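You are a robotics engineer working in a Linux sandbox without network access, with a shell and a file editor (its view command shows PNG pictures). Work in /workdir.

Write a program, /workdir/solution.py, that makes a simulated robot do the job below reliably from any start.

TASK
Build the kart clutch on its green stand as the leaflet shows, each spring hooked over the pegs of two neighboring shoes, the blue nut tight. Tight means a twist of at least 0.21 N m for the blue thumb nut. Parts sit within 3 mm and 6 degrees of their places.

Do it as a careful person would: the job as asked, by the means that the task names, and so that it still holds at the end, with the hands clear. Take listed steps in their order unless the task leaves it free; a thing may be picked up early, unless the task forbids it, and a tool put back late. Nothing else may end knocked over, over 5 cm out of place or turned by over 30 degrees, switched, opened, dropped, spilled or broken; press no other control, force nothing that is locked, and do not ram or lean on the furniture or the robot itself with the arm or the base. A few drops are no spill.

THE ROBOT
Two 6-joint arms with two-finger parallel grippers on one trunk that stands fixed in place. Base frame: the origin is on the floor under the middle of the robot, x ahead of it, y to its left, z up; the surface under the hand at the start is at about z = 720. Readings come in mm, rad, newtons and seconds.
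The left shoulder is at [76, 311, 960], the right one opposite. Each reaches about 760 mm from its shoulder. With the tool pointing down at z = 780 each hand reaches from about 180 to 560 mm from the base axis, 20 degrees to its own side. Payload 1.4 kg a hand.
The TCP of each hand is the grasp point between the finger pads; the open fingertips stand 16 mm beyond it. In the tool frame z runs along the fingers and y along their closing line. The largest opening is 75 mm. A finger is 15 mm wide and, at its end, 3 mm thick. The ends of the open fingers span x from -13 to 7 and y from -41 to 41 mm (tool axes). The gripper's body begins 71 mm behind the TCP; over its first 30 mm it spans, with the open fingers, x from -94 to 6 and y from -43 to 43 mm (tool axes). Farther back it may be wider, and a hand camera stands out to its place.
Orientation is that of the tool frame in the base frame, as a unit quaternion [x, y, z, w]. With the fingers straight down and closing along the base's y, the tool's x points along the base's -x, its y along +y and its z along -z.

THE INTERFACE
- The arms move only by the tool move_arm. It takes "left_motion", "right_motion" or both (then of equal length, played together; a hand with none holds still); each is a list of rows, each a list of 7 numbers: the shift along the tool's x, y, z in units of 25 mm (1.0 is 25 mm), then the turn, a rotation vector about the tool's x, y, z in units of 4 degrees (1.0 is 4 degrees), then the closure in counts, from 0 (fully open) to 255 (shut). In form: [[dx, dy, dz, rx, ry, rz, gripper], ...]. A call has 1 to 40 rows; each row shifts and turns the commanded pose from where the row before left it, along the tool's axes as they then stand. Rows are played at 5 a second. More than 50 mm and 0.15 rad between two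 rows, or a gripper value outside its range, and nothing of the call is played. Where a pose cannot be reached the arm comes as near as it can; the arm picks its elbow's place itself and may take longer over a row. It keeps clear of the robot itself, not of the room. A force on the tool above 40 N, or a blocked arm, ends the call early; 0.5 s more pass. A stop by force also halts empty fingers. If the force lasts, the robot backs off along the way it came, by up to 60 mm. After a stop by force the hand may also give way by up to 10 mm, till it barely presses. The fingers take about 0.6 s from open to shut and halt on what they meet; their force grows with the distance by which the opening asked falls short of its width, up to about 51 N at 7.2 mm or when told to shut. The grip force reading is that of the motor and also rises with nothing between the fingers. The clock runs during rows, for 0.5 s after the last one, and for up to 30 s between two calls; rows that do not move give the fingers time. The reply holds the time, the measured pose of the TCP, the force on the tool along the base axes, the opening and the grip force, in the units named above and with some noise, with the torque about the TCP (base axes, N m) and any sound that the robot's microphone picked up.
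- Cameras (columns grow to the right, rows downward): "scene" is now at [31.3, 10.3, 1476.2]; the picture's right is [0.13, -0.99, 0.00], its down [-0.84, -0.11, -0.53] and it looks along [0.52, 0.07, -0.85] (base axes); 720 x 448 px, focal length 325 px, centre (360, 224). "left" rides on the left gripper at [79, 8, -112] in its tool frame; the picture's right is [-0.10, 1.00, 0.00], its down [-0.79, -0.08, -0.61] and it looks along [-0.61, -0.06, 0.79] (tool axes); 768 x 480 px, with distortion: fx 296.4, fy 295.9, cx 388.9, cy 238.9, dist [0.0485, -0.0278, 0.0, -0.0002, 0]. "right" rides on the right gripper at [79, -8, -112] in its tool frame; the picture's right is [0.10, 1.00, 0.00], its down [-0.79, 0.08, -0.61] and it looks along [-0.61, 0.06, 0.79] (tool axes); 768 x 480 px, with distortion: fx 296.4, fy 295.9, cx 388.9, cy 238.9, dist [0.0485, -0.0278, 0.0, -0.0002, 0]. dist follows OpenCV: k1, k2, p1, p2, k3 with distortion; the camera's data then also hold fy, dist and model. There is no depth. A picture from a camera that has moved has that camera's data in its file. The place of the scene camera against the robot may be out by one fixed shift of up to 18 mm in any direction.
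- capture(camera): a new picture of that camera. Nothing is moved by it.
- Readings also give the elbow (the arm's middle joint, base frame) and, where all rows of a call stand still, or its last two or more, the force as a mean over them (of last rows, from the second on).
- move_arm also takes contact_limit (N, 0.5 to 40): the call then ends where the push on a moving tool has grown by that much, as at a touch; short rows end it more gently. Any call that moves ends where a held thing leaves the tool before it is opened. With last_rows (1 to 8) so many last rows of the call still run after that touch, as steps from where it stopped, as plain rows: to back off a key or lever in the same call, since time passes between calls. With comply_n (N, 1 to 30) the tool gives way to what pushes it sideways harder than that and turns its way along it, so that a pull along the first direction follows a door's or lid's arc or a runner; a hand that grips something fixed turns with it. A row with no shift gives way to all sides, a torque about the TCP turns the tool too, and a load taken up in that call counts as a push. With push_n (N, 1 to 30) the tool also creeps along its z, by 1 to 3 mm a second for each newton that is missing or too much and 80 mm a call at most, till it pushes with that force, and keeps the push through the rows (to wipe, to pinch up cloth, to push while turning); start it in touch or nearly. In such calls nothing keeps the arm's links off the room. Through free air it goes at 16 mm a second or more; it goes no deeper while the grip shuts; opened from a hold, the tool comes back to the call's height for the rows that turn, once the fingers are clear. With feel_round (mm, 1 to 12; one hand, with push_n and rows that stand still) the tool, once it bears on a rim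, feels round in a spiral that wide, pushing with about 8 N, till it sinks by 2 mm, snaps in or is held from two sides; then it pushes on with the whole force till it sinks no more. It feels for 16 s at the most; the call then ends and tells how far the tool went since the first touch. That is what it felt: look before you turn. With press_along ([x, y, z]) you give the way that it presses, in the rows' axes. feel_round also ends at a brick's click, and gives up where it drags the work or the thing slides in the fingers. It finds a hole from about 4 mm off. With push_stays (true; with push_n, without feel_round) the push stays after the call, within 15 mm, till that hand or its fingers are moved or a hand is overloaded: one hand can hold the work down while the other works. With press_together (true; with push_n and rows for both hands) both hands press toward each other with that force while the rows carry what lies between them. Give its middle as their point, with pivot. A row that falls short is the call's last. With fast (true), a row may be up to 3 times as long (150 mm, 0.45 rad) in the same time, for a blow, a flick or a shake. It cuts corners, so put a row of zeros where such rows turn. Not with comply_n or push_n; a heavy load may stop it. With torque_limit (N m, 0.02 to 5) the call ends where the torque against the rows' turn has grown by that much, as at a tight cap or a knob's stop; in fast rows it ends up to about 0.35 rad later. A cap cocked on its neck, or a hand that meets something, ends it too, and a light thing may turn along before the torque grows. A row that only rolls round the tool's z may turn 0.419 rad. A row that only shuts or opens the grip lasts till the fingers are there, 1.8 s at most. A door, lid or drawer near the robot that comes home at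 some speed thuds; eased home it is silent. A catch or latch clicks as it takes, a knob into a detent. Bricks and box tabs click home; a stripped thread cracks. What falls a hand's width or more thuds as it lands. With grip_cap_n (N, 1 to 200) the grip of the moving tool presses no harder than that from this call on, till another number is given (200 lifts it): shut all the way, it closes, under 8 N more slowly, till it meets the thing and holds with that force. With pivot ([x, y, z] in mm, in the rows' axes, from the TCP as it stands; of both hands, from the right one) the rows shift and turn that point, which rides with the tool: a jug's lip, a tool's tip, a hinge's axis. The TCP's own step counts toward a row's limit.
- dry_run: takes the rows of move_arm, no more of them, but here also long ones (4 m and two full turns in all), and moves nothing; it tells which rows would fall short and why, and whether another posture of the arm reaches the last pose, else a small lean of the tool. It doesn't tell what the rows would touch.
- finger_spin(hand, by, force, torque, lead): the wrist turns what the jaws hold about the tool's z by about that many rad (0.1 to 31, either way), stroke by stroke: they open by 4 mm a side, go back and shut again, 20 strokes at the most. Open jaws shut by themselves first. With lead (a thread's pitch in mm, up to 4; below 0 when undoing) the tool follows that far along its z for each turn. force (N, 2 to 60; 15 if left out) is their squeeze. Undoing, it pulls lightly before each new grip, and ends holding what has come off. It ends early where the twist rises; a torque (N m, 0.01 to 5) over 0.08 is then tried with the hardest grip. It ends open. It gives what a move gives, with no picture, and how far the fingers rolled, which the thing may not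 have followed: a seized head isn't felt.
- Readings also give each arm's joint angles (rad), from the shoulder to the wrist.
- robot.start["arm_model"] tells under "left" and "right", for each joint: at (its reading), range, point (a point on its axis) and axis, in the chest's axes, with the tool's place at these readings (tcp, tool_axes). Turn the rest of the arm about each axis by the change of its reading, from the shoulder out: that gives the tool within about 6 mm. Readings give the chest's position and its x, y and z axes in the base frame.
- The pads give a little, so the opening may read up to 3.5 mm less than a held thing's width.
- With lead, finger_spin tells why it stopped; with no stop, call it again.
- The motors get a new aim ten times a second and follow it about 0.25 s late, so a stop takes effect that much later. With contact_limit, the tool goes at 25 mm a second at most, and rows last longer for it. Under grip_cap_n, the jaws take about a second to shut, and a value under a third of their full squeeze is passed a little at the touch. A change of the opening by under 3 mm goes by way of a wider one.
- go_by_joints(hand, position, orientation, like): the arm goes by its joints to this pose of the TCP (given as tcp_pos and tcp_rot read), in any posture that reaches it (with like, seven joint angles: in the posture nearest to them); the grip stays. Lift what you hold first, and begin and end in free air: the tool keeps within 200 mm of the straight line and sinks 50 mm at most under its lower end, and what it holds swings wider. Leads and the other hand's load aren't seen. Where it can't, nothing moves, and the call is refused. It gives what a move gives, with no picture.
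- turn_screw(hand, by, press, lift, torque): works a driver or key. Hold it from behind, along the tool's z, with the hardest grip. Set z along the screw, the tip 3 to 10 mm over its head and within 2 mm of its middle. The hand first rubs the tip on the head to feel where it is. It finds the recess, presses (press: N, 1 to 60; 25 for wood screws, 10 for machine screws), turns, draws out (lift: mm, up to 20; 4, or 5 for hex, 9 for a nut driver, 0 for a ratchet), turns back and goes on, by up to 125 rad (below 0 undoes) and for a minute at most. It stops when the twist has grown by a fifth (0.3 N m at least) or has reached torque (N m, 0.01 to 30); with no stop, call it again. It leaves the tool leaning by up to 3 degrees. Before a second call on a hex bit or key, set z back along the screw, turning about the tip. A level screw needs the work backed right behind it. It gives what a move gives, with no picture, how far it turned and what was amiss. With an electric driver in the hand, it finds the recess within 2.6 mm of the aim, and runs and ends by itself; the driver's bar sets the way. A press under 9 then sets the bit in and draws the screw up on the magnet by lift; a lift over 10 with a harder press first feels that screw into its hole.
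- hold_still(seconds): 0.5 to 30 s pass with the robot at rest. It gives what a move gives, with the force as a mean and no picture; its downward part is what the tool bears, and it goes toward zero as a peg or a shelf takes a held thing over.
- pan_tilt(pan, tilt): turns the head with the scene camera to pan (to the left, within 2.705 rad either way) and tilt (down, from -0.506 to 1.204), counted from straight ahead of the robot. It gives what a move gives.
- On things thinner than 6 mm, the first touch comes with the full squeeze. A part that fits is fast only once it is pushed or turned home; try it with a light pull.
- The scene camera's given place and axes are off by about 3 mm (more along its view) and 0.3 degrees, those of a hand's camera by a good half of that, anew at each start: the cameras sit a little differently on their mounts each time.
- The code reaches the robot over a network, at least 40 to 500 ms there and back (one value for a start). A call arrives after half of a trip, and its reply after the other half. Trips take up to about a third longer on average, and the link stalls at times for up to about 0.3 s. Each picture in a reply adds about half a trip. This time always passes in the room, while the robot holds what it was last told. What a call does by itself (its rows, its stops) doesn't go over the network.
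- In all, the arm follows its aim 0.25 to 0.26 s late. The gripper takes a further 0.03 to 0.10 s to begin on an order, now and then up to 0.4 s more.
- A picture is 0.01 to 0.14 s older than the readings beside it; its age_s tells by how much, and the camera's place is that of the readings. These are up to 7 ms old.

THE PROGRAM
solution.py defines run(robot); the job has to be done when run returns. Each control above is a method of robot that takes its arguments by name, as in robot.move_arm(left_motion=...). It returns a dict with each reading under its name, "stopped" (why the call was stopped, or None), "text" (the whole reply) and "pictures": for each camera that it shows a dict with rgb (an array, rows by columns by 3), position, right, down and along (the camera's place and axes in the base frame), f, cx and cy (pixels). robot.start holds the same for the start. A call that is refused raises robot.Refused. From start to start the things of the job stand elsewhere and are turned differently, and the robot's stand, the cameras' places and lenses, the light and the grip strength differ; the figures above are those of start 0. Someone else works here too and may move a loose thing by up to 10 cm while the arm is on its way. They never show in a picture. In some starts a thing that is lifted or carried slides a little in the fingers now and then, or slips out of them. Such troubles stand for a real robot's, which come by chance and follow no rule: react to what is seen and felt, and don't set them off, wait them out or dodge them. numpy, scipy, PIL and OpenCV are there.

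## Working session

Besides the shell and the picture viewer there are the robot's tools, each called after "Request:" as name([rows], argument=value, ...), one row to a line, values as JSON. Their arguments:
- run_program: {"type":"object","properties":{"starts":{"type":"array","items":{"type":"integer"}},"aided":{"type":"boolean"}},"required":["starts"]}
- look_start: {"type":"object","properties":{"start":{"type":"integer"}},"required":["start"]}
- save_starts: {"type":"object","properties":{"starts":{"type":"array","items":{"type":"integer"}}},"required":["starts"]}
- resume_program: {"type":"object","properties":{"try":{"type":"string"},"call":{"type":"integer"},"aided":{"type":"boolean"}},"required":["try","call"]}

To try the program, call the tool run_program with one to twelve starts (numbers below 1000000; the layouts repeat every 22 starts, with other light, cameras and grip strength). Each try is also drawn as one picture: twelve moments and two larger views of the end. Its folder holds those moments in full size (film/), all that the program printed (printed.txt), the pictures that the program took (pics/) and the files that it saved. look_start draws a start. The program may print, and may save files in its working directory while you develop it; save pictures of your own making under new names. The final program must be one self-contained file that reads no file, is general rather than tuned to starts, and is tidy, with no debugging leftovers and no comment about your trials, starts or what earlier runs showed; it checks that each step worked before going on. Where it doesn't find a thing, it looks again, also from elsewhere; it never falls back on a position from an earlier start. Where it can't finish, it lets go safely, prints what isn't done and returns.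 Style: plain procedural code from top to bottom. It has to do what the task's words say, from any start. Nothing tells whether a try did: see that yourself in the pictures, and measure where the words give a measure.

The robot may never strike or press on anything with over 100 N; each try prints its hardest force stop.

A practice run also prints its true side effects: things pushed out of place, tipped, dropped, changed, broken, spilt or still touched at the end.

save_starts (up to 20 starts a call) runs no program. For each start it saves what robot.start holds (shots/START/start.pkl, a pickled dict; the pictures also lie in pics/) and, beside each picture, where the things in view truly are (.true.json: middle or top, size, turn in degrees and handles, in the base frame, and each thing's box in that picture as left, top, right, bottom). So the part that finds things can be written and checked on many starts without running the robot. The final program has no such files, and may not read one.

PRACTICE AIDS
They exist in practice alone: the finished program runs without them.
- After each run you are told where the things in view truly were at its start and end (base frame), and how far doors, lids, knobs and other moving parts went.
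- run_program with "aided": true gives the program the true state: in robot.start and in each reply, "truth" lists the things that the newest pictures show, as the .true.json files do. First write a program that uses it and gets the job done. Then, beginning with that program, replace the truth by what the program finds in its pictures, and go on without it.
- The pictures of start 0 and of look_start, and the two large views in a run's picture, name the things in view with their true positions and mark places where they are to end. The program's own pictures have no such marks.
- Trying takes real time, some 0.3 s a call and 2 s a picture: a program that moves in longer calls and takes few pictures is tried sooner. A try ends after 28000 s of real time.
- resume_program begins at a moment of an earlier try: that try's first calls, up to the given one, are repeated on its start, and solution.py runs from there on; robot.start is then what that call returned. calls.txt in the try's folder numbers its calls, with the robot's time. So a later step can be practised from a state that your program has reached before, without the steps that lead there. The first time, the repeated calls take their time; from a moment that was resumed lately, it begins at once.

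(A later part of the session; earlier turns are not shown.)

```bash
cd /workdir; cat src/find.py src/mot.py src/know.py
```

```text
def kind(count, colour, spot, period, mass):
    return SimpleNamespace(count=count, colour=colour, spot=spot, period=math.radians(period), mass=mass)


# spot: radius of the coloured patch, radius beyond which that colour ends, and the patch's height. period: the turn after which it looks alike.
KINDS = {
    "stand": kind(1, "green", (62, 95, 10), 360, 0),
    "board": kind(1, "brown", (60, 120, 10), 360, 0),
    "drum": kind(1, "dark", (50, 64, 25), 30, 0.6),
    "plate": kind(1, "grey", (45, 52, 5), 360, 0.3),
    "guard": kind(1, "brass", (43, 50, 2), 0, 0.08),
    "nut": kind(1, "blue", (14, 22, 14), 0, 0.03),
    "bush": kind(1, "bronze", (12, 30, 22), 0, 0.06),
    "spring": kind(4, "red", (6, 26, 15), 180, 0.005),
    "washer": kind(1, "steel", (14, 18, 14), 0, 0.015),
    "shoe": kind(4, "grey", (25, 38, 15), 360, 0.12),
    "spacer": kind(1, "dark", (15, 20, 6), 0, 0.02),
    "weight": kind(4, "brass", (6, 16, 12), 0, 0.014),
}


def ramp(x, zero, one):
    return np.clip((x - zero) / (one - zero), 0, 1)


def colour_maps(rgb, seen):
    """How much each pixel has of each colour, judged against the bench's wood."""
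    warm = seen & (rgb[..., 0] > 1.35 * rgb[..., 2])
    logs = np.log(rgb / np.median(rgb[warm], 0) + 0.1) - math.log(1.1)
    light, red, blue = logs[..., 1], logs[..., 0] - logs[..., 1], logs[..., 2] - logs[..., 1]
    maps = {
        "wood": ramp(abs(blue), 0.14, 0.1) * ramp(abs(red), 0.2, 0.15) * ramp(light, -0.95, -0.8),
        "green": ramp(red, -0.22, -0.34) * ramp(blue, 0.6, 0.4),
        "brown": ramp(red, 0.04, 0.08) * ramp(light, -0.2, -0.4) * ramp(blue, -0.2, -0.12),
        "dark": ramp(light, -0.55, -0.9) * ramp(abs(red), 0.18, 0.1) * ramp(blue, -0.35, -0.2),
        "grey": ramp(blue, 0.08, 0.17) * ramp(blue, 0.7, 0.5) * ramp(light, -1.3, -1.1) * ramp(red, -0.34, -0.22),
        "steel": ramp(blue, 0.08, 0.17) * ramp(light, -0.8, -0.5) * ramp(red, -0.34, -0.22),
        "brass": ramp(blue, -0.1, -0.25) * ramp(red, 0.34, 0.24),
        "blue": ramp(blue, 0.55, 0.9),
        "bronze": ramp(red, 0.22, 0.32) * ramp(blue, -0.15, -0.35),
        "red": ramp(red, 0.25, 0.5) * ramp(blue, -0.35, -0.15),
    }
    return {name: (m * seen).astype(np.float32) for name, m in maps.items()}


def disc(radius):
    n = math.ceil(radius)
    return (np.hypot(*np.mgrid[-n:n + 1, -n:n + 1]) <= radius).astype(np.uint8)


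def spot(shot, wanted, built):
    """Rough places of things by their colours, the large ones first. wanted: how many of each kind. built: things to leave out."""
    cell = 2.5
    grid = np.stack(np.meshgrid(np.arange(60, 960, cell), np.arange(-800, 860, cell), [TABLE + 10], indexing="ij"), -1)[:, :, 0]
    uv = project(shot, grid)
    maps = colour_maps(sample(shot.rgb.astype(np.float32), uv), sample(shot.free, uv) > 0)
    wood = cv2.morphologyEx((maps["wood"] > 0.5).astype(np.uint8), cv2.MORPH_OPEN, disc(4))
    labels = cv2.connectedComponents(wood)[1]
    wood = (labels == 1 + np.bincount(labels.ravel())[1:].argmax()).astype(np.uint8)
    bench = cv2.morphologyEx(wood, cv2.MORPH_CLOSE, disc(75 / cell), borderValue=0)
    inland = grid[::6, ::6][cv2.erode(bench, disc(65 / cell), borderValue=0)[::6, ::6] > 0]
    bench[np.hypot(grid[..., 0] - 60, abs(grid[..., 1]) - 300) > 790] = 0
    found = []
    for name, sort in KINDS.items():
        inner, outer, height = sort.spot
        for _ in range(wanted.get(name, 0)):
            for part in built + found:
                if part.kind != "board":
                    outline = part.shape.points[part.shape.points[:, 2] > 11 * (part.kind == "stand")]
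                    outline = on_plane(shot.C, apply(inv(shot.C) @ part.T, outline * ([1.2, 1.2, 1] if part.kind != "spring" else 0.5)), TABLE + 10)
                    cv2.fillConvexPoly(bench, cv2.convexHull(np.round((outline - grid[0, 0])[:, 1::-1] / cell).astype(np.int32)), 0)
            patch = maps[sort.colour] * bench
            within, beyond = disc(inner / cell), disc(outer / cell + 3) - np.pad(disc(outer / cell), 3)
            score = cv2.filter2D(patch, -1, within / within.sum()) - 0.6 * cv2.filter2D(maps[sort.colour], -1, beyond / beyond.sum())
            if name == "spacer":
                score = 1.5 * score - cv2.blur(patch, (3, 3))
            best = np.unravel_index(score.argmax(), score.shape)
            if score[best] < 0.2:
                break
            centre = grid[best]
            for _ in range(3):
                near = np.linalg.norm(grid - centre, axis=-1) < outer
                centre = np.average(grid[near], 0, patch[near] + 1e-6)
            for colour in (sort.colour,) if name in ("stand", "board", "weight") else ("grey", "steel", "dark", sort.colour):
                maps[colour][near] = 0
            found.append(thing(name, turn(0, on_plane(shot.C, apply(inv(shot.C), centre), TABLE + height) - height * UP)))
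            found[-1].score = score[best]  #D
    return found, inland
# How far each joint lags behind its command: bare friction, more for each N m that it bears, and the sag for each N m.
FRICTION = np.array([[4.8, 5, 3, 13.5, 11.3, 13.5], [0, 2.4, 3, 9, 13, 0], [0, -0.3, -0.6, 0, -17, 0]]) * 1e-3
STIFFNESS = np.array([80.0, 80, 80, 10, 10, 10])
SURVEY = [(300, 480, 930, -5, 0, 0), (480, 470, 930, 30, -20, 0), (450, 350, 900, 15, 70, 0), (520, 280, 930, 35, 0, 10), (320, 290, 920, -5, -60, 0),
          (400, 150, 900, 5, -90, -10), (500, 80, 930, 30, 10, 0), (300, 60, 920, -5, 30, 10), (380, 100, 880, 20, 80, 0)]
PARK = (220, 560, 960, 0, 0, 0)


class Setback(Exception):
    """A step did not work out; the job looks again and has another go."""


def counts(opening):
    return float(np.clip(255 * (1 - opening / 75), 0, 255))


def read_joints(reply, hand):
    """The motor angles, sharpened by the finer reading of the tool's place."""
    q = joints(reply, hand)
    T, P, A = chain(hand, q)
    seen = read_pose(reply, hand)
    J = np.vstack([np.eye(6) / 7e-4, np.cross(A, T[:3, 3] - P).T / 0.1, A.T / 1e-3])
    r = np.r_[np.zeros(6), (seen[:3, 3] - T[:3, 3]) / 0.1, rotvec(seen[:3, :3] @ T[:3, :3].T) / 1e-3]
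    return q + np.linalg.lstsq(J, r, rcond=None)[0]


def follow(arm, q):
    """Keeps track of the side of its backlash on which each joint rests."""
    arm.slack = np.clip(arm.slack + (q - arm.q) / 2e-3, -1, 1)
    arm.q = q


def note(reply):
    for hand, arm in W.arm.items():
        follow(arm, read_joints(reply, hand))
        arm.opening = reply[hand + "_opening"]
    W.reply = reply
    return reply


def tool(hand):
    return true_tool(hand, W.arm[hand].q, W.arm[hand].slack)


def row(A, B):
    D = inv(A) @ B
    return np.round(np.r_[D[:3, 3] / 25, np.degrees(rotvec(D[:3, :3])) / 4], 3)


def gripping(hand, width):
    """Whether the fingers stand as far apart as they do on something of this width."""
    return max(width - 4.5, 0.45 * width) < W.arm[hand].opening < width + 3


def play(hand, aims, **options):
    """Commands a list of joint angles, one a row. Tells whether all of them were played."""
    arm = W.arm[hand]
    rows, last = [], ik(hand, arm.aim)
    for q in aims:
        q = np.clip(q, np.maximum(LIMITS[:, 0] + 0.005, [-9, -9, 0.33, -9, -9, -9]), LIMITS[:, 1] - 0.005)
        whole = row(arm.aim, fk(hand, q))
        n = max(1, math.ceil(np.linalg.norm(whole[:3]) * 25 / 46), math.ceil(np.radians(np.linalg.norm(whole[3:]) * 4) / 0.138))
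        for k in range(1, n + 1):
            step = row(arm.aim, fk(hand, last + (q - last) * k / n))
            rows.append(step.tolist() + [arm.grip])
            arm.aim = arm.aim @ pose(rot(np.radians(4 * step[3:])), 25 * step[:3])
        last = q
    rows += [[0.0] * 6 + [arm.grip]] * 3
    for first in range(0, len(rows), 40):
        reply = note(W.robot.move_arm(**{hand + "_motion": rows[first:first + 40]}, **options))
        stopped = reply["stopped"] or "out of reach" in reply["text"]
        if stopped:
            say("STOP", hand, reply["stopped"], [l for l in reply["text"].split("\n") if not l.startswith(("left_", "right_", "chest", "head", "t:"))])  #D
            for side, each in W.arm.items():
                each.aim, each.doubt = fk(side, each.q), 0.6
        if arm.held and not gripping(hand, arm.hold.width):
            name, arm.held, arm.load, W.last_seen = arm.held.kind, None, 0.0, tool(hand)[:3, 3]
            raise Setback("the %s slipped out of the fingers" % name)
        if stopped:
            return False
    return True


def lead(hand, path):
    """Aims for a path of motor angles: each joint is led by its friction, in the way that it moves, and by its share of the load."""
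    arm = W.arm[hand]
    aims, at = [], arm.q.copy()
    for q in path:
        moves = abs(q - at) > 1.2e-3
        arm.way = np.where(moves, np.sign(q - at), arm.way)
        at = np.where(moves, q, at)
        T, P, A = chain(hand, q + W.model[hand][:6])
        lever = np.cross(A, T[:3, 3] - P)[:, 2] * 1e-3
        torque = gravity_torque(hand, q)
        aims.append(q + arm.way * (arm.friction + FRICTION[1] * abs(torque)) + FRICTION[2] * torque + lever * arm.load / STIFFNESS)
    return aims


def drive(hand, path, free=True, **options):
    """Follows a path of motor angles. In free air, what is left of the way improves the figures for friction and for the commanded pose."""
    arm = W.arm[hand]
    start = arm.q  #D
    done = play(hand, lead(hand, path), **options)
    DRIVES.append((hand, start, path[-1], ik(hand, arm.aim), arm.q, arm.way, arm.load, 0, free and done, len(path), arm.friction.copy()))  #D
    if done and free:
        miss = path[-1] - arm.q
        arm.friction = np.clip(arm.friction + 0.06 * np.clip(miss, -0.005, 0.005) * arm.way, FRICTION[0] - 0.005, FRICTION[0] + 0.005)
        arm.aim, arm.doubt = fk(hand, ik(hand, arm.aim) - arm.doubt * miss / max(1, abs(miss).max() / 0.03)), max(0.2, 0.7 * arm.doubt)
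    return done


def eased(length, angle, step):
    """Shares of a way, row by row, that start and end gently."""
    n = math.ceil(max(length / step, angle / 0.125) * 1.25) + 1
    speed = np.minimum(1, np.minimum(np.arange(1, n + 1) / 2, np.arange(n, 0, -1) ** 1.5 / 6))
    return np.cumsum(speed) / speed.sum()


def joint_path(hand, a, b, step=44.0):
    T = [fk(hand, a + (b - a) * k / 4) for k in range(5)]
    length = max(np.linalg.norm(q[:3, 3] - p[:3, 3]) for p, q in zip(T, T[1:])) * 4
    angle = max(np.linalg.norm(rotvec(p[:3, :3].T @ q[:3, :3])) for p, q in zip(T, T[1:])) * 4
    return [a + (b - a) * s for s in eased(length, angle, step)]


def angles(hand, T):
    q = motor_angles(hand, T)
    if margin(q) < -0.06:
        raise Setback("out of reach")
    return q


def line(hand, A, B, step):
    """Motor angles along a straight way between two tool poses."""
    shift, spin = B[:3, 3] - A[:3, 3], rotvec(B[:3, :3] @ A[:3, :3].T)
    return [angles(hand, pose(rot(spin * s) @ A[:3, :3], A[:3, 3] + shift * s)) for s in eased(np.linalg.norm(shift), np.linalg.norm(spin), step)]


def move(hand, T, step=20.0, **options):
    return drive(hand, line(hand, tool(hand), T, step), **options)


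def set_grip(hand, opening, **options):
    arm = W.arm[hand]
    arm.grip = counts(opening)
    note(W.robot.move_arm(**{hand + "_motion": [[0.0] * 6 + [arm.grip]]}, **options))


def posture(hand, x, y, z, tilt, roll, lean):
    s = SIDE[hand]
    R = tool_axes(math.atan2(s * (y - 300), x - 60), math.radians(tilt)) @ rot([math.radians(lean) * s, 0, 0]) @ rot([0, 0, math.radians(roll) * s])
    return ik(hand, pose(R, [x, y * s, z]))


def swing(hand, q):
    return drive(hand, joint_path(hand, W.arm[hand].q, q))


def shoot(camera):
    pic = W.robot.capture(camera=camera)["pictures"][camera]
    K, dist = lens(pic)
    shot = SimpleNamespace(hand=camera, rgb=pic["rgb"], K=K, dist=dist, C=W.head @ camera_pose(pic), given=camera_pose(pic))
    if camera in SIDE:
        arm = W.arm[camera]
        shot.q, shot.slack, shot.scatter, shot.opening = arm.q, arm.slack, np.zeros(6), arm.opening
        if camera not in W.mount:
            return shot
        shot.C = model_camera(shot)[0]
    return prepare(shot)


def wake(robot):
    W.robot, W.reply, W.mount, W.head = robot, robot.start, {}, np.eye(4)
    W.things, W.built, W.tried, W.relays, W.last_seen = [], [], [], 0, None
    W.model = {hand: MODEL_MEAN.copy() for hand in SIDE}
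    W.arm = {}
    for hand in SIDE:
        q = read_joints(robot.start, hand)
        W.arm[hand] = SimpleNamespace(q=q, aim=fk(hand, q), slack=np.zeros(6), way=np.ones(6), friction=FRICTION[0].copy(), doubt=0.4,
                                      grip=0.0, opening=75.0, load=0.0, held=None, parked=True)


def nominal_mount(shots):
    """Where a hand's camera is said to sit on its tool; the places given with its pictures are all out by one shift."""
    tools = [fk(s.hand, s.q) for s in shots]
    A = np.vstack([np.c_[T[:3, :3], np.eye(3)] for T in tools] + [0.15 * np.eye(6)[3:]])
    place = np.linalg.lstsq(A, np.concatenate([s.given[:3, 3] - T[:3, 3] for s, T in zip(shots, tools)] + [np.zeros(3)]), rcond=None)[0][:3]
    return pose(Rotation.from_matrix([T[:3, :3].T @ s.given[:3, :3] for s, T in zip(shots, tools)]).mean().as_matrix(), place)


def survey():
    """Takes pictures of the bench from many postures and calibrates both arms with them."""
    shots = []
    for hand in SIDE:
        swing(hand, posture(hand, *PARK))
    for hand in SIDE:
        own = []
        for view in SURVEY:
            swing(hand, posture(hand, *view))
            own.append(shoot(hand))
        swing(hand, posture(hand, *PARK))
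        W.mount[hand] = nominal_mount(own)
        measure_mount(own)
        for s in own:
            s.C = model_camera(s)[0]
        shots += own
    used = calibrate(shots)
    say("calibrated", used)  #D
    return [prepare(s) for s in shots]
FOUND = 0.4


def at_height(xy, z):
    return np.c_[xy, np.full(len(xy), z)]


def middle(part):
    return apply(part.T, [0, 0, part.shape.height / 2])


def upright(part):
    return part.T[2, 2] > 0.9


def without(things, *some):
    return [part for part in things if not any(part is other for other in some)]


def neighbours(part, within):
    return [other for other in without(W.things, part) if np.linalg.norm(middle(other)[:2] - middle(part)[:2]) < within + other.shape.radius]


def ground(xy):
    """The height of what a small thing would rest on at these places: the bench, the board with its ribs, the stand's base."""
    heights = np.zeros(len(xy))
    for base in W.things:
        if base.kind in ("board", "stand"):
            cell = np.clip(np.round((apply(inv(base.T), at_height(xy, TABLE))[:, :2] + base.shape.half) * 4).astype(int), 0, 8 * base.shape.half - 1)
            heights = np.maximum(heights, base.shape.relief[cell[:, 1], cell[:, 0]])
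    return TABLE + heights


def stances(part, floor):
    """The poses in which a thing may rest at about its place, a list for each way to rest."""
    centre = np.r_[middle(part)[:2], floor]
    period = KINDS[part.kind].period
    ways = [[turn(a, centre) for a in np.arange(0, period or 1e-3, min(0.26, 4 / part.shape.radius))]]
    if part.kind in ("weight", "bush"):
        ways.append([turn(a, centre) @ pose(rot([0, math.pi / 2, 0]), [-part.shape.height / 2, 0, part.shape.radius]) for a in np.arange(0, math.pi, 0.2)])
    return ways


def refit(shot, part, others, shift=3.0):
    """A resting thing's pose fitted to a picture, and how well that agrees."""
    spin = 0.1 if KINDS[part.kind].period or not upright(part) else 1e-4
    move, agree = fit(shot, [part], pose(None, middle(part)), [shift, shift, 0.1, 1e-3, 1e-3, spin], others)
    return move @ part.T, agree


def track(shot, part, radius):
    """Follows a thing whose way of resting is known to where a picture shows it. Tells how well that agrees: 0 if it is out of sight."""
    others = neighbours(part, part.shape.radius + 40)
    T, agree = refit(shot, thing(part.kind, search(shot, part, radius, [part.T], others) if radius else part.T), others)
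    show(shot, [thing(part.kind, T)], others, "track %s %.2f" % (part.kind, agree))  #D
    if agree > FOUND:
        part.T = T
    return agree


def locate(shots, part, radius, least=0.36):
    """Finds out how a thing rests near its place: it is sought in the first picture and checked in the others."""
    others = neighbours(part, part.shape.radius + 40)
    small, centre = part.shape.radius < 25, middle(part)[:2]
    floors = np.unique(ground(np.vstack([arc(radius + 5, centre), arc(radius / 2, centre), centre]))) if small else [TABLE]
    best = (part.T, 0.0)
    for floor in [z for z in floors if z < TABLE + 20]:
        for poses in stances(part, floor):
            found = thing(part.kind, search(shots[0], thing(part.kind, poses[0]), radius, poses, others))
            found.T, agree = refit(shots[0], found, others)
            agree = np.mean([agree] + [refit(shot, found, others, 2.0)[1] for shot in shots[1:]]) * (1 if upright(found) else 0.9)
            points = apply(found.T, part.shape.points)
            foot = points[points[:, 2] < points[:, 2].min() + 1, :2]
            if small and ground(np.vstack([foot, foot.mean(0)])).max() != floor:
                agree *= 0.7
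            if agree > best[1]:
                best = (found.T, agree)
    show(shots[0], [thing(part.kind, best[0])], others, "%s %.2f" % (part.kind, best[1]))  #D
    part.sure = best[1] > least
    if part.sure:
        part.T = best[0]


def flat_side(shot, part):
    """For each quarter turn of the stand or the plate, how well the picture agrees with the flat of its shaft or bore."""
    scores = []
    for a in QUARTERS:
        trial = thing(part.kind, part.T @ turn(a))
        points, along, at = visible_edges(shot, [trial])
        top = (part.shape.owner[at] == 2) & (part.shape.points[at, 2] == part.shape.prisms[2].high)
        agree = 0.0
        if top.sum() > 15:
            agree = align(shot, lambda move: (points[top], along[top]), pose(None, points[top].mean(0)), [0.4, 0.4, 0.3, 1e-3, 1e-3, 0.01], 1.2)[1]
        scores.append(agree)
        show(shot, [trial], (), "flat %.2f" % agree, around=part.shape.prisms[2].high)  #D
    return np.array(scores)


def best_views(shots, part):
    """The picture that shows a thing whole and largest, and the best one from another side."""
    def worth(shot):
        uv = np.round(project(shot, at_height(arc(part.shape.radius + 20, middle(part)[:2]), TABLE + 10))).astype(int)
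        seen = shot.free[np.clip(uv[:, 1], 0, 479), np.clip(uv[:, 0], 0, 767)].mean() * ~hidden(at_height([middle(part)[:2]], TABLE + 18), shot.C[:3, 3], tall)[0]
        offset = shot.C[:3, 3] - middle(part)
        return seen ** 3 * offset[2] / (offset @ offset)

    tall = [other for other in neighbours(part, 60) if other.shape.height > 30]
    worths = np.array([worth(shot) for shot in shots])
    first, *rest = [shots[k] for k in np.argsort(-worths) if worths[k] >= 0.3 * worths.max()]
    way = unit(first.C[:3, 3] - middle(part))
    return [first] + [shot for shot in rest if unit(shot.C[:3, 3] - middle(part)) @ way < 0.9][:1]


def first_look(shots, scene):
    """Finds all things in the scene picture, measures them in the hands' pictures, and lines the scene camera up with these."""
    wanted = {name: sort.count for name, sort in KINDS.items()}
    W.things, pairs = spot(scene, wanted, [])[0], []
    for part in W.things:
        if part.kind in ("stand", "drum", "plate", "guard", "nut", "spacer"):
            rough = middle(part)[:2]
            locate(best_views(shots, part)[:1], part, 45)
            pairs += [(rough, middle(part)[:2])] * bool(part.sure)
    A = cv2.estimateAffinePartial2D(*np.float32(pairs).transpose(1, 0, 2).copy(), ransacReprojThreshold=8)[0] if len(pairs) > 2 else None
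    if A is not None:
        eye = scene.C[:3, 3]
        target = np.r_[A @ np.r_[eye[:2], 1], TABLE + (eye[2] - TABLE) * math.hypot(*A[:, 0])]
        W.head = turn(heading(A[:, 0]), target) @ pose(None, -eye)
        scene.C = W.head @ scene.C
        say("head", target - eye, math.degrees(heading(A[:, 0])), [round(float(np.linalg.norm(A @ np.r_[a, 1] - b)), 1) for a, b in pairs])  #D
    W.things, W.bench = spot(scene, wanted, [])
    for part in W.things:
        locate(best_views(shots, part), part, 30 if part.kind == "board" else 12)
```

```bash
cd /workdir; cat src/plan.py src/act.py
```

```text
TILTS = np.radians([0, 12, -12, 24, -24, 36, 45, 51, 57])
UPEND = math.radians(50)
AROUND = np.radians(np.arange(0, 360, 15))
ALONG = np.radians([0, 180])
RELAY_COST = 4.0


def hold(at, floor, width, gape, ways=AROUND, touch=True, cost=0.0, final=True):
    """A way to hold a part: where, how high the fingertips are, its width there, and how much wider the fingers come down.
    touch: the fingertips rest on something. final: it can be mounted like this."""
    return SimpleNamespace(at=at, floor=floor, width=width, gape=gape, ways=ways, touch=touch, cost=cost, final=final)


HOLDS = {
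    "spacer": [hold((0, 0), 0, 29.6, 12)],
    "plate": [hold((0, 0), 4.8, 27.2, 11)],
    "shoe": [hold((PEG[0], 0), 16, 30.4, 10, ALONG), hold((0, 0), 3, 25.6, 14, ALONG + math.pi / 2, touch=False, final=False),
             hold(PEG, 16, 2.7, 10, cost=4, final=False), hold(PEG * [1, -1], 16, 2.7, 10, cost=4, final=False)],
    "weight": [hold((0, 0), 14, 8.8, 14, touch=False)],
    "spring": [hold((x, 0), 0, 7.1, 11, ALONG, cost=abs(x) / 10) for x in (0, -4, 4)],
    "bush": [hold((0, 0), 22, 24.7, 16, touch=False)],
    "guard": [hold((0, 0), 1.3, 32.6, 14)],
    "drum": [hold((0, 0), 37.5, 41, 14, AROUND[::2] + math.pi / 12, touch=False)],
    "washer": [hold((0, 0), -3, 29.4, 12, touch=False), hold((0, 0), 0, 29.4, 12, cost=1)],
    "nut": [hold((0, 0), 5, 31.8, 14, touch=False)],
}
LYING_HOLDS = {name: [hold((side * x, 0), floor, width, 12, [way], touch=not floor, final=False) for side, way in zip((-1, 1), ALONG)]
               for name, x, floor, width in (("weight", 6, 0, 8.8), ("bush", 8, 5, 24.7))}
MOUNTED_SHOE_HOLDS = [hold((PEG[0] + x, 0), 16, 30.4, 10, ALONG, cost=x / 4) for x in (2, 4)]


def stance(part):
    """The level frame in which a thing's holds are given."""
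    if upright(part):
        return part.T
    return turn(heading(part.T[:, 2]), middle(part) - part.shape.radius * UP)


def grip_pose(grip, way, tilt):
    R = tool_axes(way, tilt)
    x = np.clip(6.5 * math.tan(tilt), -4, 5)
    return pose(R, np.r_[grip.at, grip.floor + abs(math.sin(tilt)) * (6 - abs(x))] - R @ (TIP + [x, 0, 0]))


def strain(hand, T, spare=1.0):
    """How awkward a pose, and the way up from it, are for an arm. spare: how much of the usual reserve has to be left."""
    cost = 0.0
    for rise in (0, 90):
        q = ik(hand, shifted(T, rise * UP - W.model[hand][6:9]))
        room = margin(None if q is None else q - W.model[hand][:6])
        if room < 0.04 * spare or not rise and T[0, 3] < 400 and min(above_base(T), above_base(fk(hand, q - W.model[hand][:6]))) < 0:
            return math.inf
        cost = max(cost, 0.06 / max(room, 0.04) + 0.15 * q[5] ** 2 + 0.1 * q[0] ** 2 + 0.3 * (q[4] - math.pi / 2) ** 2)
    return cost


def cloud_near(at, things):
    """Points of the things that a hand working at a place could touch."""
    points = np.vstack([apply(part.T, part.shape.cloud) for part in things] + [np.zeros((0, 3))])
    away = np.linalg.norm(points[:, :2] - at[:2], axis=1)
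    return points[(away < 190) & (points[:, 2] > at[2] - 30)]


def crowding(T, opening, cloud, spare=1.0):
    if clearance(shifted(T, 2.5 * UP), opening, cloud) < 2.5 * spare - 1.5:
        return math.inf
    return 3 * max(0, 1 - clearance(shifted(T, 7 * UP), opening, cloud) / 6) ** 2


def mounting(hand, grip, G, seats, spare=1.0):
    """The easiest way to bring a part to one of the seats, held with the tool at G: cost, seat, its turn there, and the drop at the end."""
    best = SimpleNamespace(cost=math.inf)
    for seat in seats:
        for a in seat.step.turns - (heading(G[:, 1]) if len(seat.step.turns) > 2 else 0):
            T = seat.T @ turn(a) @ G
            cost = strain(hand, T, spare)
            for drop in seat.step.drops if cost < best.cost else ():
                total = cost + 0.15 * drop + crowding(shifted(T, drop * UP), grip.width + 4, seat.cloud, spare)
                if total < best.cost:
                    eye = apply(T, W.mount[hand][:3, 3]) + seat.step.depth * UP
                    total += 6 * max(0, math.acos(unit(eye - seat.T[:3, 3])[2]) - 0.6) * seat.step.aside
                    total += 2 * hidden(at_height(arc(5, seat.T[:2, 3]), seat.T[2, 3] + seat.step.depth + 3), eye, W.built[:1]).mean() * seat.step.aside
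                if total < best.cost:
                    best = SimpleNamespace(cost=total, hand=hand, step=seat.step, place=seat.place, turn=a, drop=drop)
    return best


def doubts(hand, part, T):
    """What speaks against taking a thing with the tool at T: it is hard to see from there, or that has failed before."""
    eye = apply(shifted(T, 30 * UP), W.mount[hand][:3, 3])
    covered = hidden(apply(part.T, part.shape.cloud[::8]) + UP, eye, neighbours(part, 60)).mean()
    alike = [other == hand and np.linalg.norm(P[:3, 3] - T[:3, 3]) < 20 and np.trace(P[:3, :3].T @ T[:3, :3]) > 2.85 for other, P in W.tried]
    return 6 * covered ** 2 + 3 * sum(alike)


def taking(part, seats, memo, bound=math.inf, holds=None):
    """The easiest way to take a thing: so that it can be mounted at once, or, with no seats given, just to shift it."""
    best = SimpleNamespace(cost=bound, hand=None)
    frame = stance(part)
    own = apply(part.T, part.shape.cloud)
    cloud = np.vstack([own, cloud_near(frame[:3, 3], [other for other in W.things if other is not part])])
    for k, grip in enumerate(holds or (HOLDS if upright(part) else LYING_HOLDS)[part.kind]):
        for tilt, hand, way in itertools.product(TILTS, SIDE, grip.ways) if grip.final or not seats else ():
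            cost = grip.cost + (tilt / 0.6) ** 2 * (1 if seats else 0.6) + 4 * (not upright(part) and tilt < UPEND) + 3 * (part.kind == "weight" and tilt < 0)
            key = (hand, k, tilt, way * (not seats or len(seats[0].step.turns) <= 2))
            if cost + memo.get(key, 0) >= best.cost:
                continue
            G = grip_pose(grip, way, tilt)
            cost += strain(hand, frame @ G)
            if seats and cost < best.cost:
                if key not in memo:
                    memo[key] = mounting(hand, grip, G, seats).cost
                cost += memo[key]
            if cost < best.cost:
                cost += crowding(frame @ G, grip.width + grip.gape, cloud)
            if cost < best.cost:
                cost += doubts(hand, part, frame @ G)
            if cost < best.cost and clearance(shifted(frame @ G, 2.5 * UP), grip.width + 4, own) > 0.5:
                best = SimpleNamespace(cost=cost, hand=hand, part=part, grip=grip, G=G, tilt=tilt, direct=bool(seats))
    return best


def choose(parts, seats):
    """Which of the parts to take next, and how."""
    memo, best = {}, SimpleNamespace(cost=math.inf, hand=None)
    for part in parts:
        plan = taking(part, seats, memo, best.cost)
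        best = plan if plan.hand else best
    for part in parts:
        plan = taking(part, [], {}, best.cost - RELAY_COST - 2 * W.relays)
        if plan.hand:
            plan.cost += RELAY_COST + 2 * W.relays
            best = plan
    return best


def free_places(hand, part):
    """Some clear places on the bench, handy for this arm and for the stand."""
    places = W.bench[:, :2]
    room = np.full(len(places), 200.0)
    for other in W.things:
        edge = apply(other.T, other.shape.cloud[::4])[:, :2]
        room = np.minimum(room, cdist(places, edge).min(1) - 0.3 * other.shape.height)
    chosen = []
    for hands in ([hand], SIDE, [hand], SIDE, [hand], SIDE):
        cost = sum(((np.linalg.norm(places - [60, 300 * SIDE[h]], axis=1) - 390) / 100) ** 2 for h in {hand, *hands})
        cost += (ramp(room - part.shape.radius, 70, 10) * 2) ** 2 + np.linalg.norm(places - W.built[0].T[:2, 3], axis=1) / 300
        cost[(room < part.shape.radius + 8) | (cdist(places, chosen + [[0, 0]]).min(1) < 50)] = math.inf
        if cost.min() < math.inf:
            chosen.append(places[cost.argmin()])
    return chosen


def relay(hand, seats):
    """Where to set the held part down so that it is easy to mount from there: the tool's pose."""
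    arm = W.arm[hand]
    part, memo, best = arm.held, {}, (math.inf, None)
    tilts = [arm.tilt] if arm.standing else [arm.tilt, arm.tilt - math.pi / 2][:1 + (arm.tilt > UPEND)]
    for place, tilt in itertools.product(free_places(hand, part), tilts):
        cloud = cloud_near(np.r_[place, TABLE], W.things)
        options = []
        for azimuth in AROUND[::2]:
            T = pose(tool_axes(azimuth, tilt))
            rested = thing(part.kind, T @ inv(arm.grasp))
            by = np.r_[place - middle(rested)[:2], TABLE - apply(rested.T, part.shape.points)[:, 2].min()]
            T, rested.T = shifted(T, by), shifted(rested.T, by)
            options.append((strain(hand, T) + crowding(shifted(T, max(0, -arm.hold.floor) * UP), arm.hold.width + 10, cloud), azimuth, T, rested))
        for cost, _, T, rested in sorted(options)[:1 if upright(rested) and not KINDS[part.kind].period else None]:
            if cost < best[0]:
                spare = 20 + 10 * (not upright(rested))
                cost += taking(rested, seats, memo, min(spare, best[0] - cost)).cost if upright(rested) else spare + taking(rested, [], {}, 20).cost
            if cost < best[0] - 1e-6:
                best = (cost, T)
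    if best[1] is None:
        raise Setback("there is no place to put the %s" % part.kind)
    return best[1]


def step(name, places, turns, depth, drops=(0,), aside=False):
    """One step of the leaflet: the part's places on the stand, the turns in which it fits, how deep it goes on, and how far it may be let fall.
    aside: its seats lie beside the shaft."""
    return SimpleNamespace(kind=name, places=places, turns=np.array(turns), depth=depth, drops=drops, aside=aside)


STEPS = [
    step("spacer", [turn(0, (0, 0, 30))], AROUND, 63.7, (1, 5, 9, 14)),
    step("plate", [turn(0, (0, 0, 38))], [0], 56),
    step("shoe", [turn(a) @ turn(0, (LUG, 0, 43)) for a in QUARTERS], [0], 12.5, aside=True),
    step("weight", [turn(a) @ turn(0, (LUG + POCKET[0], POCKET[1], 43)) for a in QUARTERS], AROUND, 15, (3, 6, 9), aside=True),
    step("spring", [turn(a + math.pi / 4) @ turn(math.pi / 2, (38.2, 0, 59)) for a in QUARTERS], ALONG, 3.3, aside=True),
    step("bush", [turn(0, (0, 0, 55))], AROUND, 38.3),
    step("guard", [turn(0, (0, 0, 68))], AROUND, 26.8),
    step("drum", [turn(0, (0, 0, 45))], AROUND, 16.5),
    step("washer", [turn(0, (0, 0, 95))], AROUND, 12, (0, 3.5)),
    step("nut", [turn(0, (0, 0, 97))], AROUND, 10.5),
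]
STEP = {this.kind: this for this in STEPS}


def seat_pose(this, k):
    """Where the part of a step belongs, by what is known of the parts that carry it."""
    T = W.built[0].T @ this.places[k]
    shoes = {part.place: part.T for part in W.built if part.kind == "shoe"}
    if this.kind == "weight":
        return shoes[k] @ turn(0, (*POCKET, 0))
    if this.kind == "spring":
        a, b = apply(shoes[k], [*PEG, 16]), apply(shoes[(k + 1) % 4], [*PEG * [1, -1], 16])
        return turn(heading(b - a), (a + b) / 2)
    if this.kind == "shoe":
        return next(part.T for part in W.built if part.kind == "plate") @ inv(STEP["plate"].places[0]) @ this.places[k]
    return T


def open_seats(this):
    taken = [part.place for part in W.built if part.kind == this.kind]
    seats = [SimpleNamespace(step=this, place=k, T=seat_pose(this, k)) for k in range(len(this.places)) if k not in taken]
    for seat in seats:
        seat.cloud = cloud_near(seat.T[:3, 3] + (HOLDS[this.kind][0].floor + 20) * UP, W.things)
    return seats
def carried(hand):
    """The held part where the arm has it now."""
    arm = W.arm[hand]
    arm.held.T = tool(hand) @ inv(arm.grasp)
    return arm.held


def headroom(hand, poses, gap=18.0):
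    """How far each pose has to rise for the hand and its load to pass over all things near."""
    arm = W.arm[hand]
    points = np.vstack(gripper_corners(75) + ([apply(inv(arm.grasp), arm.held.shape.tops * [1, 1, 0])] if arm.held else []))
    tops = np.vstack([apply(part.T, part.shape.tops) for part in W.things])
    needs = []
    for T in poses:
        p = apply(T, points)
        near = tops[np.linalg.norm(tops[:, :2] - T[:2, 3], axis=1) < 260]
        needs.append(np.where(cdist(p[:, :2], near[:, :2]) < 50, near[:, 2], TABLE).max(1, initial=TABLE + 38) + gap - p[:, 2])
    return np.maximum(np.max(needs, 1), [max(0, 10 - above_base(T)) for T in poses])


def travel(hand, T):
    """Goes straight up, across over all things, and stops above a pose, as low as is safe. An empty hand opens on the way."""
    arm = W.arm[hand]
    for other in SIDE:
        if other != hand:
            park(other)
    arm.parked = False
    start = tool(hand)
    a, b = (shifted(P, rise * UP) for P, rise in zip((start, T), headroom(hand, (start, T))))
    poses = [a] + [true_tool(hand, q) for q in joint_path(hand, angles(hand, a), angles(hand, b), 40)]
    k = np.arange(len(poses))
    rises = (headroom(hand, poses) - 22 * np.maximum(0, abs(k[:, None] - k) - 1)).max(1)
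    poses = [shifted(P, max(rise, 0) * UP) for P, rise in zip(poses, rises)]
    up = line(hand, start, poses[0], 30)
    across = [angles(hand, P) for P in poses[1:]] + (line(hand, poses[-1], b, 25) if rises[-1] > 3 else [])
    if arm.grip and not arm.held:
        drive(hand, up)
        up, arm.grip = [], 0.0
    if not drive(hand, up + across):
        raise Setback("the arm was stopped on its way")


def park(hand):
    if not W.arm[hand].parked:
        travel(hand, true_tool(hand, posture(hand, *PARK)))
        W.arm[hand].parked = True


def view_pose(hand, target, distance, azimuth, tilt):
    R = tool_axes(azimuth, tilt)
    return pose(R, target - R @ apply(W.mount[hand], unit([0, -0.35, 1]) * distance))


def inspect(target, distance):
    """Yields pictures of a place from as steeply above as the arms can get, each from another side."""
    views = []
    for hand, azimuth, tilt in itertools.product(SIDE, AROUND[::2], TILTS[:-2]):
        T = view_pose(hand, target, distance, azimuth, tilt)
        cost = strain(hand, T) + 3 * tilt + 0.5 * W.arm[hand].parked
        if cost < math.inf and not W.arm[hand].held:
            views.append((cost, hand, T, unit(apply(T, W.mount[hand][:3, 3]) - target)))
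    while views:
        _, hand, T, way = min(views, key=lambda view: view[0])
        travel(hand, T)
        yield shoot(hand)
        views = [(cost + 3 * (other != hand), other, T, w) for cost, other, T, w in views if w @ way < 0.88]


def missing(part):
    """Marks a loose thing's place as unknown."""
    part.sure, W.last_seen = part.kind == "stand", middle(part)
    return Setback("the %s is not where it was" % part.kind)


def orient(part):
    """Looks closely at the stand or the plate to see on which side its flat is."""
    for k, shot in enumerate(inspect(apply(part.T, [0, 0, part.shape.prisms[2].high]), 150)):
        if part.kind == "stand":
            measure_stand(shot)
        elif track(shot, part, 6) < FOUND:
            raise missing(part)
        part.flats += flat_side(shot, part)
        say("flat", part.kind, part.flats, math.degrees(heading(part.T[:, 0])))  #D
        if k > 2 or k and np.diff(np.sort(part.flats))[-1] > 0.15:
            break
    side = np.argmax(part.flats)
    part.T, part.flats, part.oriented = part.T @ turn(QUARTERS[side]), np.roll(part.flats, -side), True


def tip_frame(T):
    """The level frame at the fingertips of a tool pose, with y along the fingers' closing line."""
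    return turn(heading(T[:, 1]) - math.pi / 2, apply(T, TIP))


def best_fit(shot, part, frame, sigma, others, starts):
    """Fits a thing from several starts, given as shifts in the frame. Returns its best pose and how well that agrees."""
    fits = [fit(shot, [part], frame, sigma, others, 2.0, pose(None, frame[:3, :3] @ start)) for start in starts]
    move, agree = max(fits, key=lambda result: result[1])
    return move @ part.T, agree


def measure_held(hand, shot, fresh=False):
    """Fits the held part to a picture. Just gripped, its height is known; later it stays as it was, unless it has plainly slid or swung.
    Tells whether the grasp was changed."""
    arm = W.arm[hand]
    snap("held", shot, hand, fresh)  #D
    part, frame = carried(hand), tip_frame(tool(hand))
    others = neighbours(part, part.shape.radius + 20)
    spin = 0.015 if KINDS[part.kind].period else 1e-3
    if fresh:
        least = 0.3
        T, agree = best_fit(shot, part, frame, [1.5, 0.5, 0.2, 0.003, 0.003, spin], others, [(x, 0, 0) for x in (0, -2.5, 2.5)])
        arm.agree = agree if agree > least else 1.0
    else:
        still = fit(shot, [part], frame, [0.15, 0.15, 0.1, 1e-3, 1e-3, 1e-3], others, 1.0)[1]
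        least = max(0.4, still + (0.08 if still < arm.agree - 0.08 else 0.2))
        T, agree = best_fit(shot, part, frame, [0.5, 0.3, 3, 0.005, 0.03, spin], others, [(0, 0, z) for z in (0, 2.5, -2.5, -5)])
    change = inv(frame) @ T @ inv(part.T) @ frame  #D
    say("  held", "%.2f" % agree, change[:3, 3], np.degrees(rotvec(change[:3, :3])), "least %.2f" % least, "FRESH" if fresh else "SLID" if agree > least else "")  #D
    show(shot, [thing(part.kind, T if agree > least else part.T)], others, "held %.2f %.2f" % (agree, least))  #D
    if agree > least:
        arm.grasp = inv(T) @ tool(hand)
    return agree > least


def reach_down(plan):
    """Brings the open fingers down around a part, correcting for where the soft arm comes to rest. Returns the tool's pose on the part."""
    hand, part, grip = plan.hand, plan.part, plan.grip
    aim = np.zeros(3)
    for _ in range(4):
        move(hand, shifted(stance(part) @ plan.G, aim + 16 * UP), 10, free=not aim.any())
        shot = shoot(hand)
        if any(part is other for other in W.built):
            measure_stand(shot)
        elif 0 < track(shot, part, 0) < FOUND:
            raise missing(part)
        T = stance(part) @ plan.G
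        move(hand, shifted(T, aim - 4 * grip.touch * UP), 5, free=not grip.touch and not aim.any())
        frame = tip_frame(T)
        x, y, z = apply(inv(frame) @ tool(hand), TIP)
        say("  down", np.array([x, y, z]))  #D
        if abs(x) < 3 and abs(y) < grip.gape / 2 - 1.5 and (z < 1.5 if grip.touch else abs(z) < 2.2):
            break
        aim -= 0.6 * frame[:3, :3] @ np.clip([x, y, max(z, 0) if grip.touch else z], -4, 4) + 1e-6
    return T


def grip_part(plan):
    """Shuts the fingers on a part and works out how it sits between them."""
    hand, part, grip = plan.hand, plan.part, plan.grip
    arm = W.arm[hand]
    set_grip(hand, grip.width + grip.gape)
    T = reach_down(plan)
    set_grip(hand, 0)
    x, y, z = apply(inv(tip_frame(T)) @ tool(hand), TIP)
    say("  grip", arm.opening, grip.width, W.reply[hand + "_grasp_force"], np.array([x, y, z]))  #D
    if not gripping(hand, grip.width):
        set_grip(hand, grip.width + grip.gape)
        raise missing(part)
    if not upright(part) and part.T[:3, 2] @ T[:3, 2] > 0:
        part.T = part.T @ pose(rot([math.pi, 0, 0]), [0, 0, part.shape.height])
    arm.grasp = inv(part.T) @ shifted(T, tip_frame(T)[:3, :3] @ [x, 0, 0 if grip.touch and z < 1.5 else z])


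def pick(plan):
    """Takes a loose part."""
    hand, part = plan.hand, plan.part
    arm = W.arm[hand]
    W.tried.append((hand, stance(part) @ plan.G))
    travel(hand, shifted(stance(part) @ plan.G, 30 * UP))
    shot = shoot(hand)
    if track(shot, part, 8) < FOUND:
        raise missing(part)
    for other in without(neighbours(part, 60), *W.built):
        track(shot, other, 0)
    grip_part(plan)
    arm.held, arm.hold, arm.tilt, arm.standing, arm.direct, arm.mountable = part, plan.grip, plan.tilt, upright(part), plan.direct, plan.grip.final
    W.things = without(W.things, part)
    measure_held(hand, shoot(hand), fresh=True)
    arm.load = 9.81 * KINDS[part.kind].mass
    move(hand, shifted(tool(hand), 25 * UP), 10)
    W.tried.pop()


def let_go(hand, opening):
    arm = W.arm[hand]
    part = carried(hand)
    arm.held, arm.load = None, 0.0
    W.things.append(part)
    set_grip(hand, opening)
    return part


def set_down(hand, T):
    """Puts the held part on the bench."""
    arm = W.arm[hand]
    T = shifted(T, max(0, -arm.hold.floor) * UP)
    travel(hand, T)
    move(hand, shifted(T, 6 * UP))
    move(hand, shifted(T, -4 * UP), 5, free=False)
    say("  set down", apply(tool(hand), TIP) - apply(T, TIP))  #D
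    part = let_go(hand, arm.hold.width + 12)
    if upright(part):
        part.T = turn(heading(part.T[:, 0]), np.r_[part.T[:2, 3], TABLE])
    move(hand, shifted(tool(hand), 25 * UP), 10)
```

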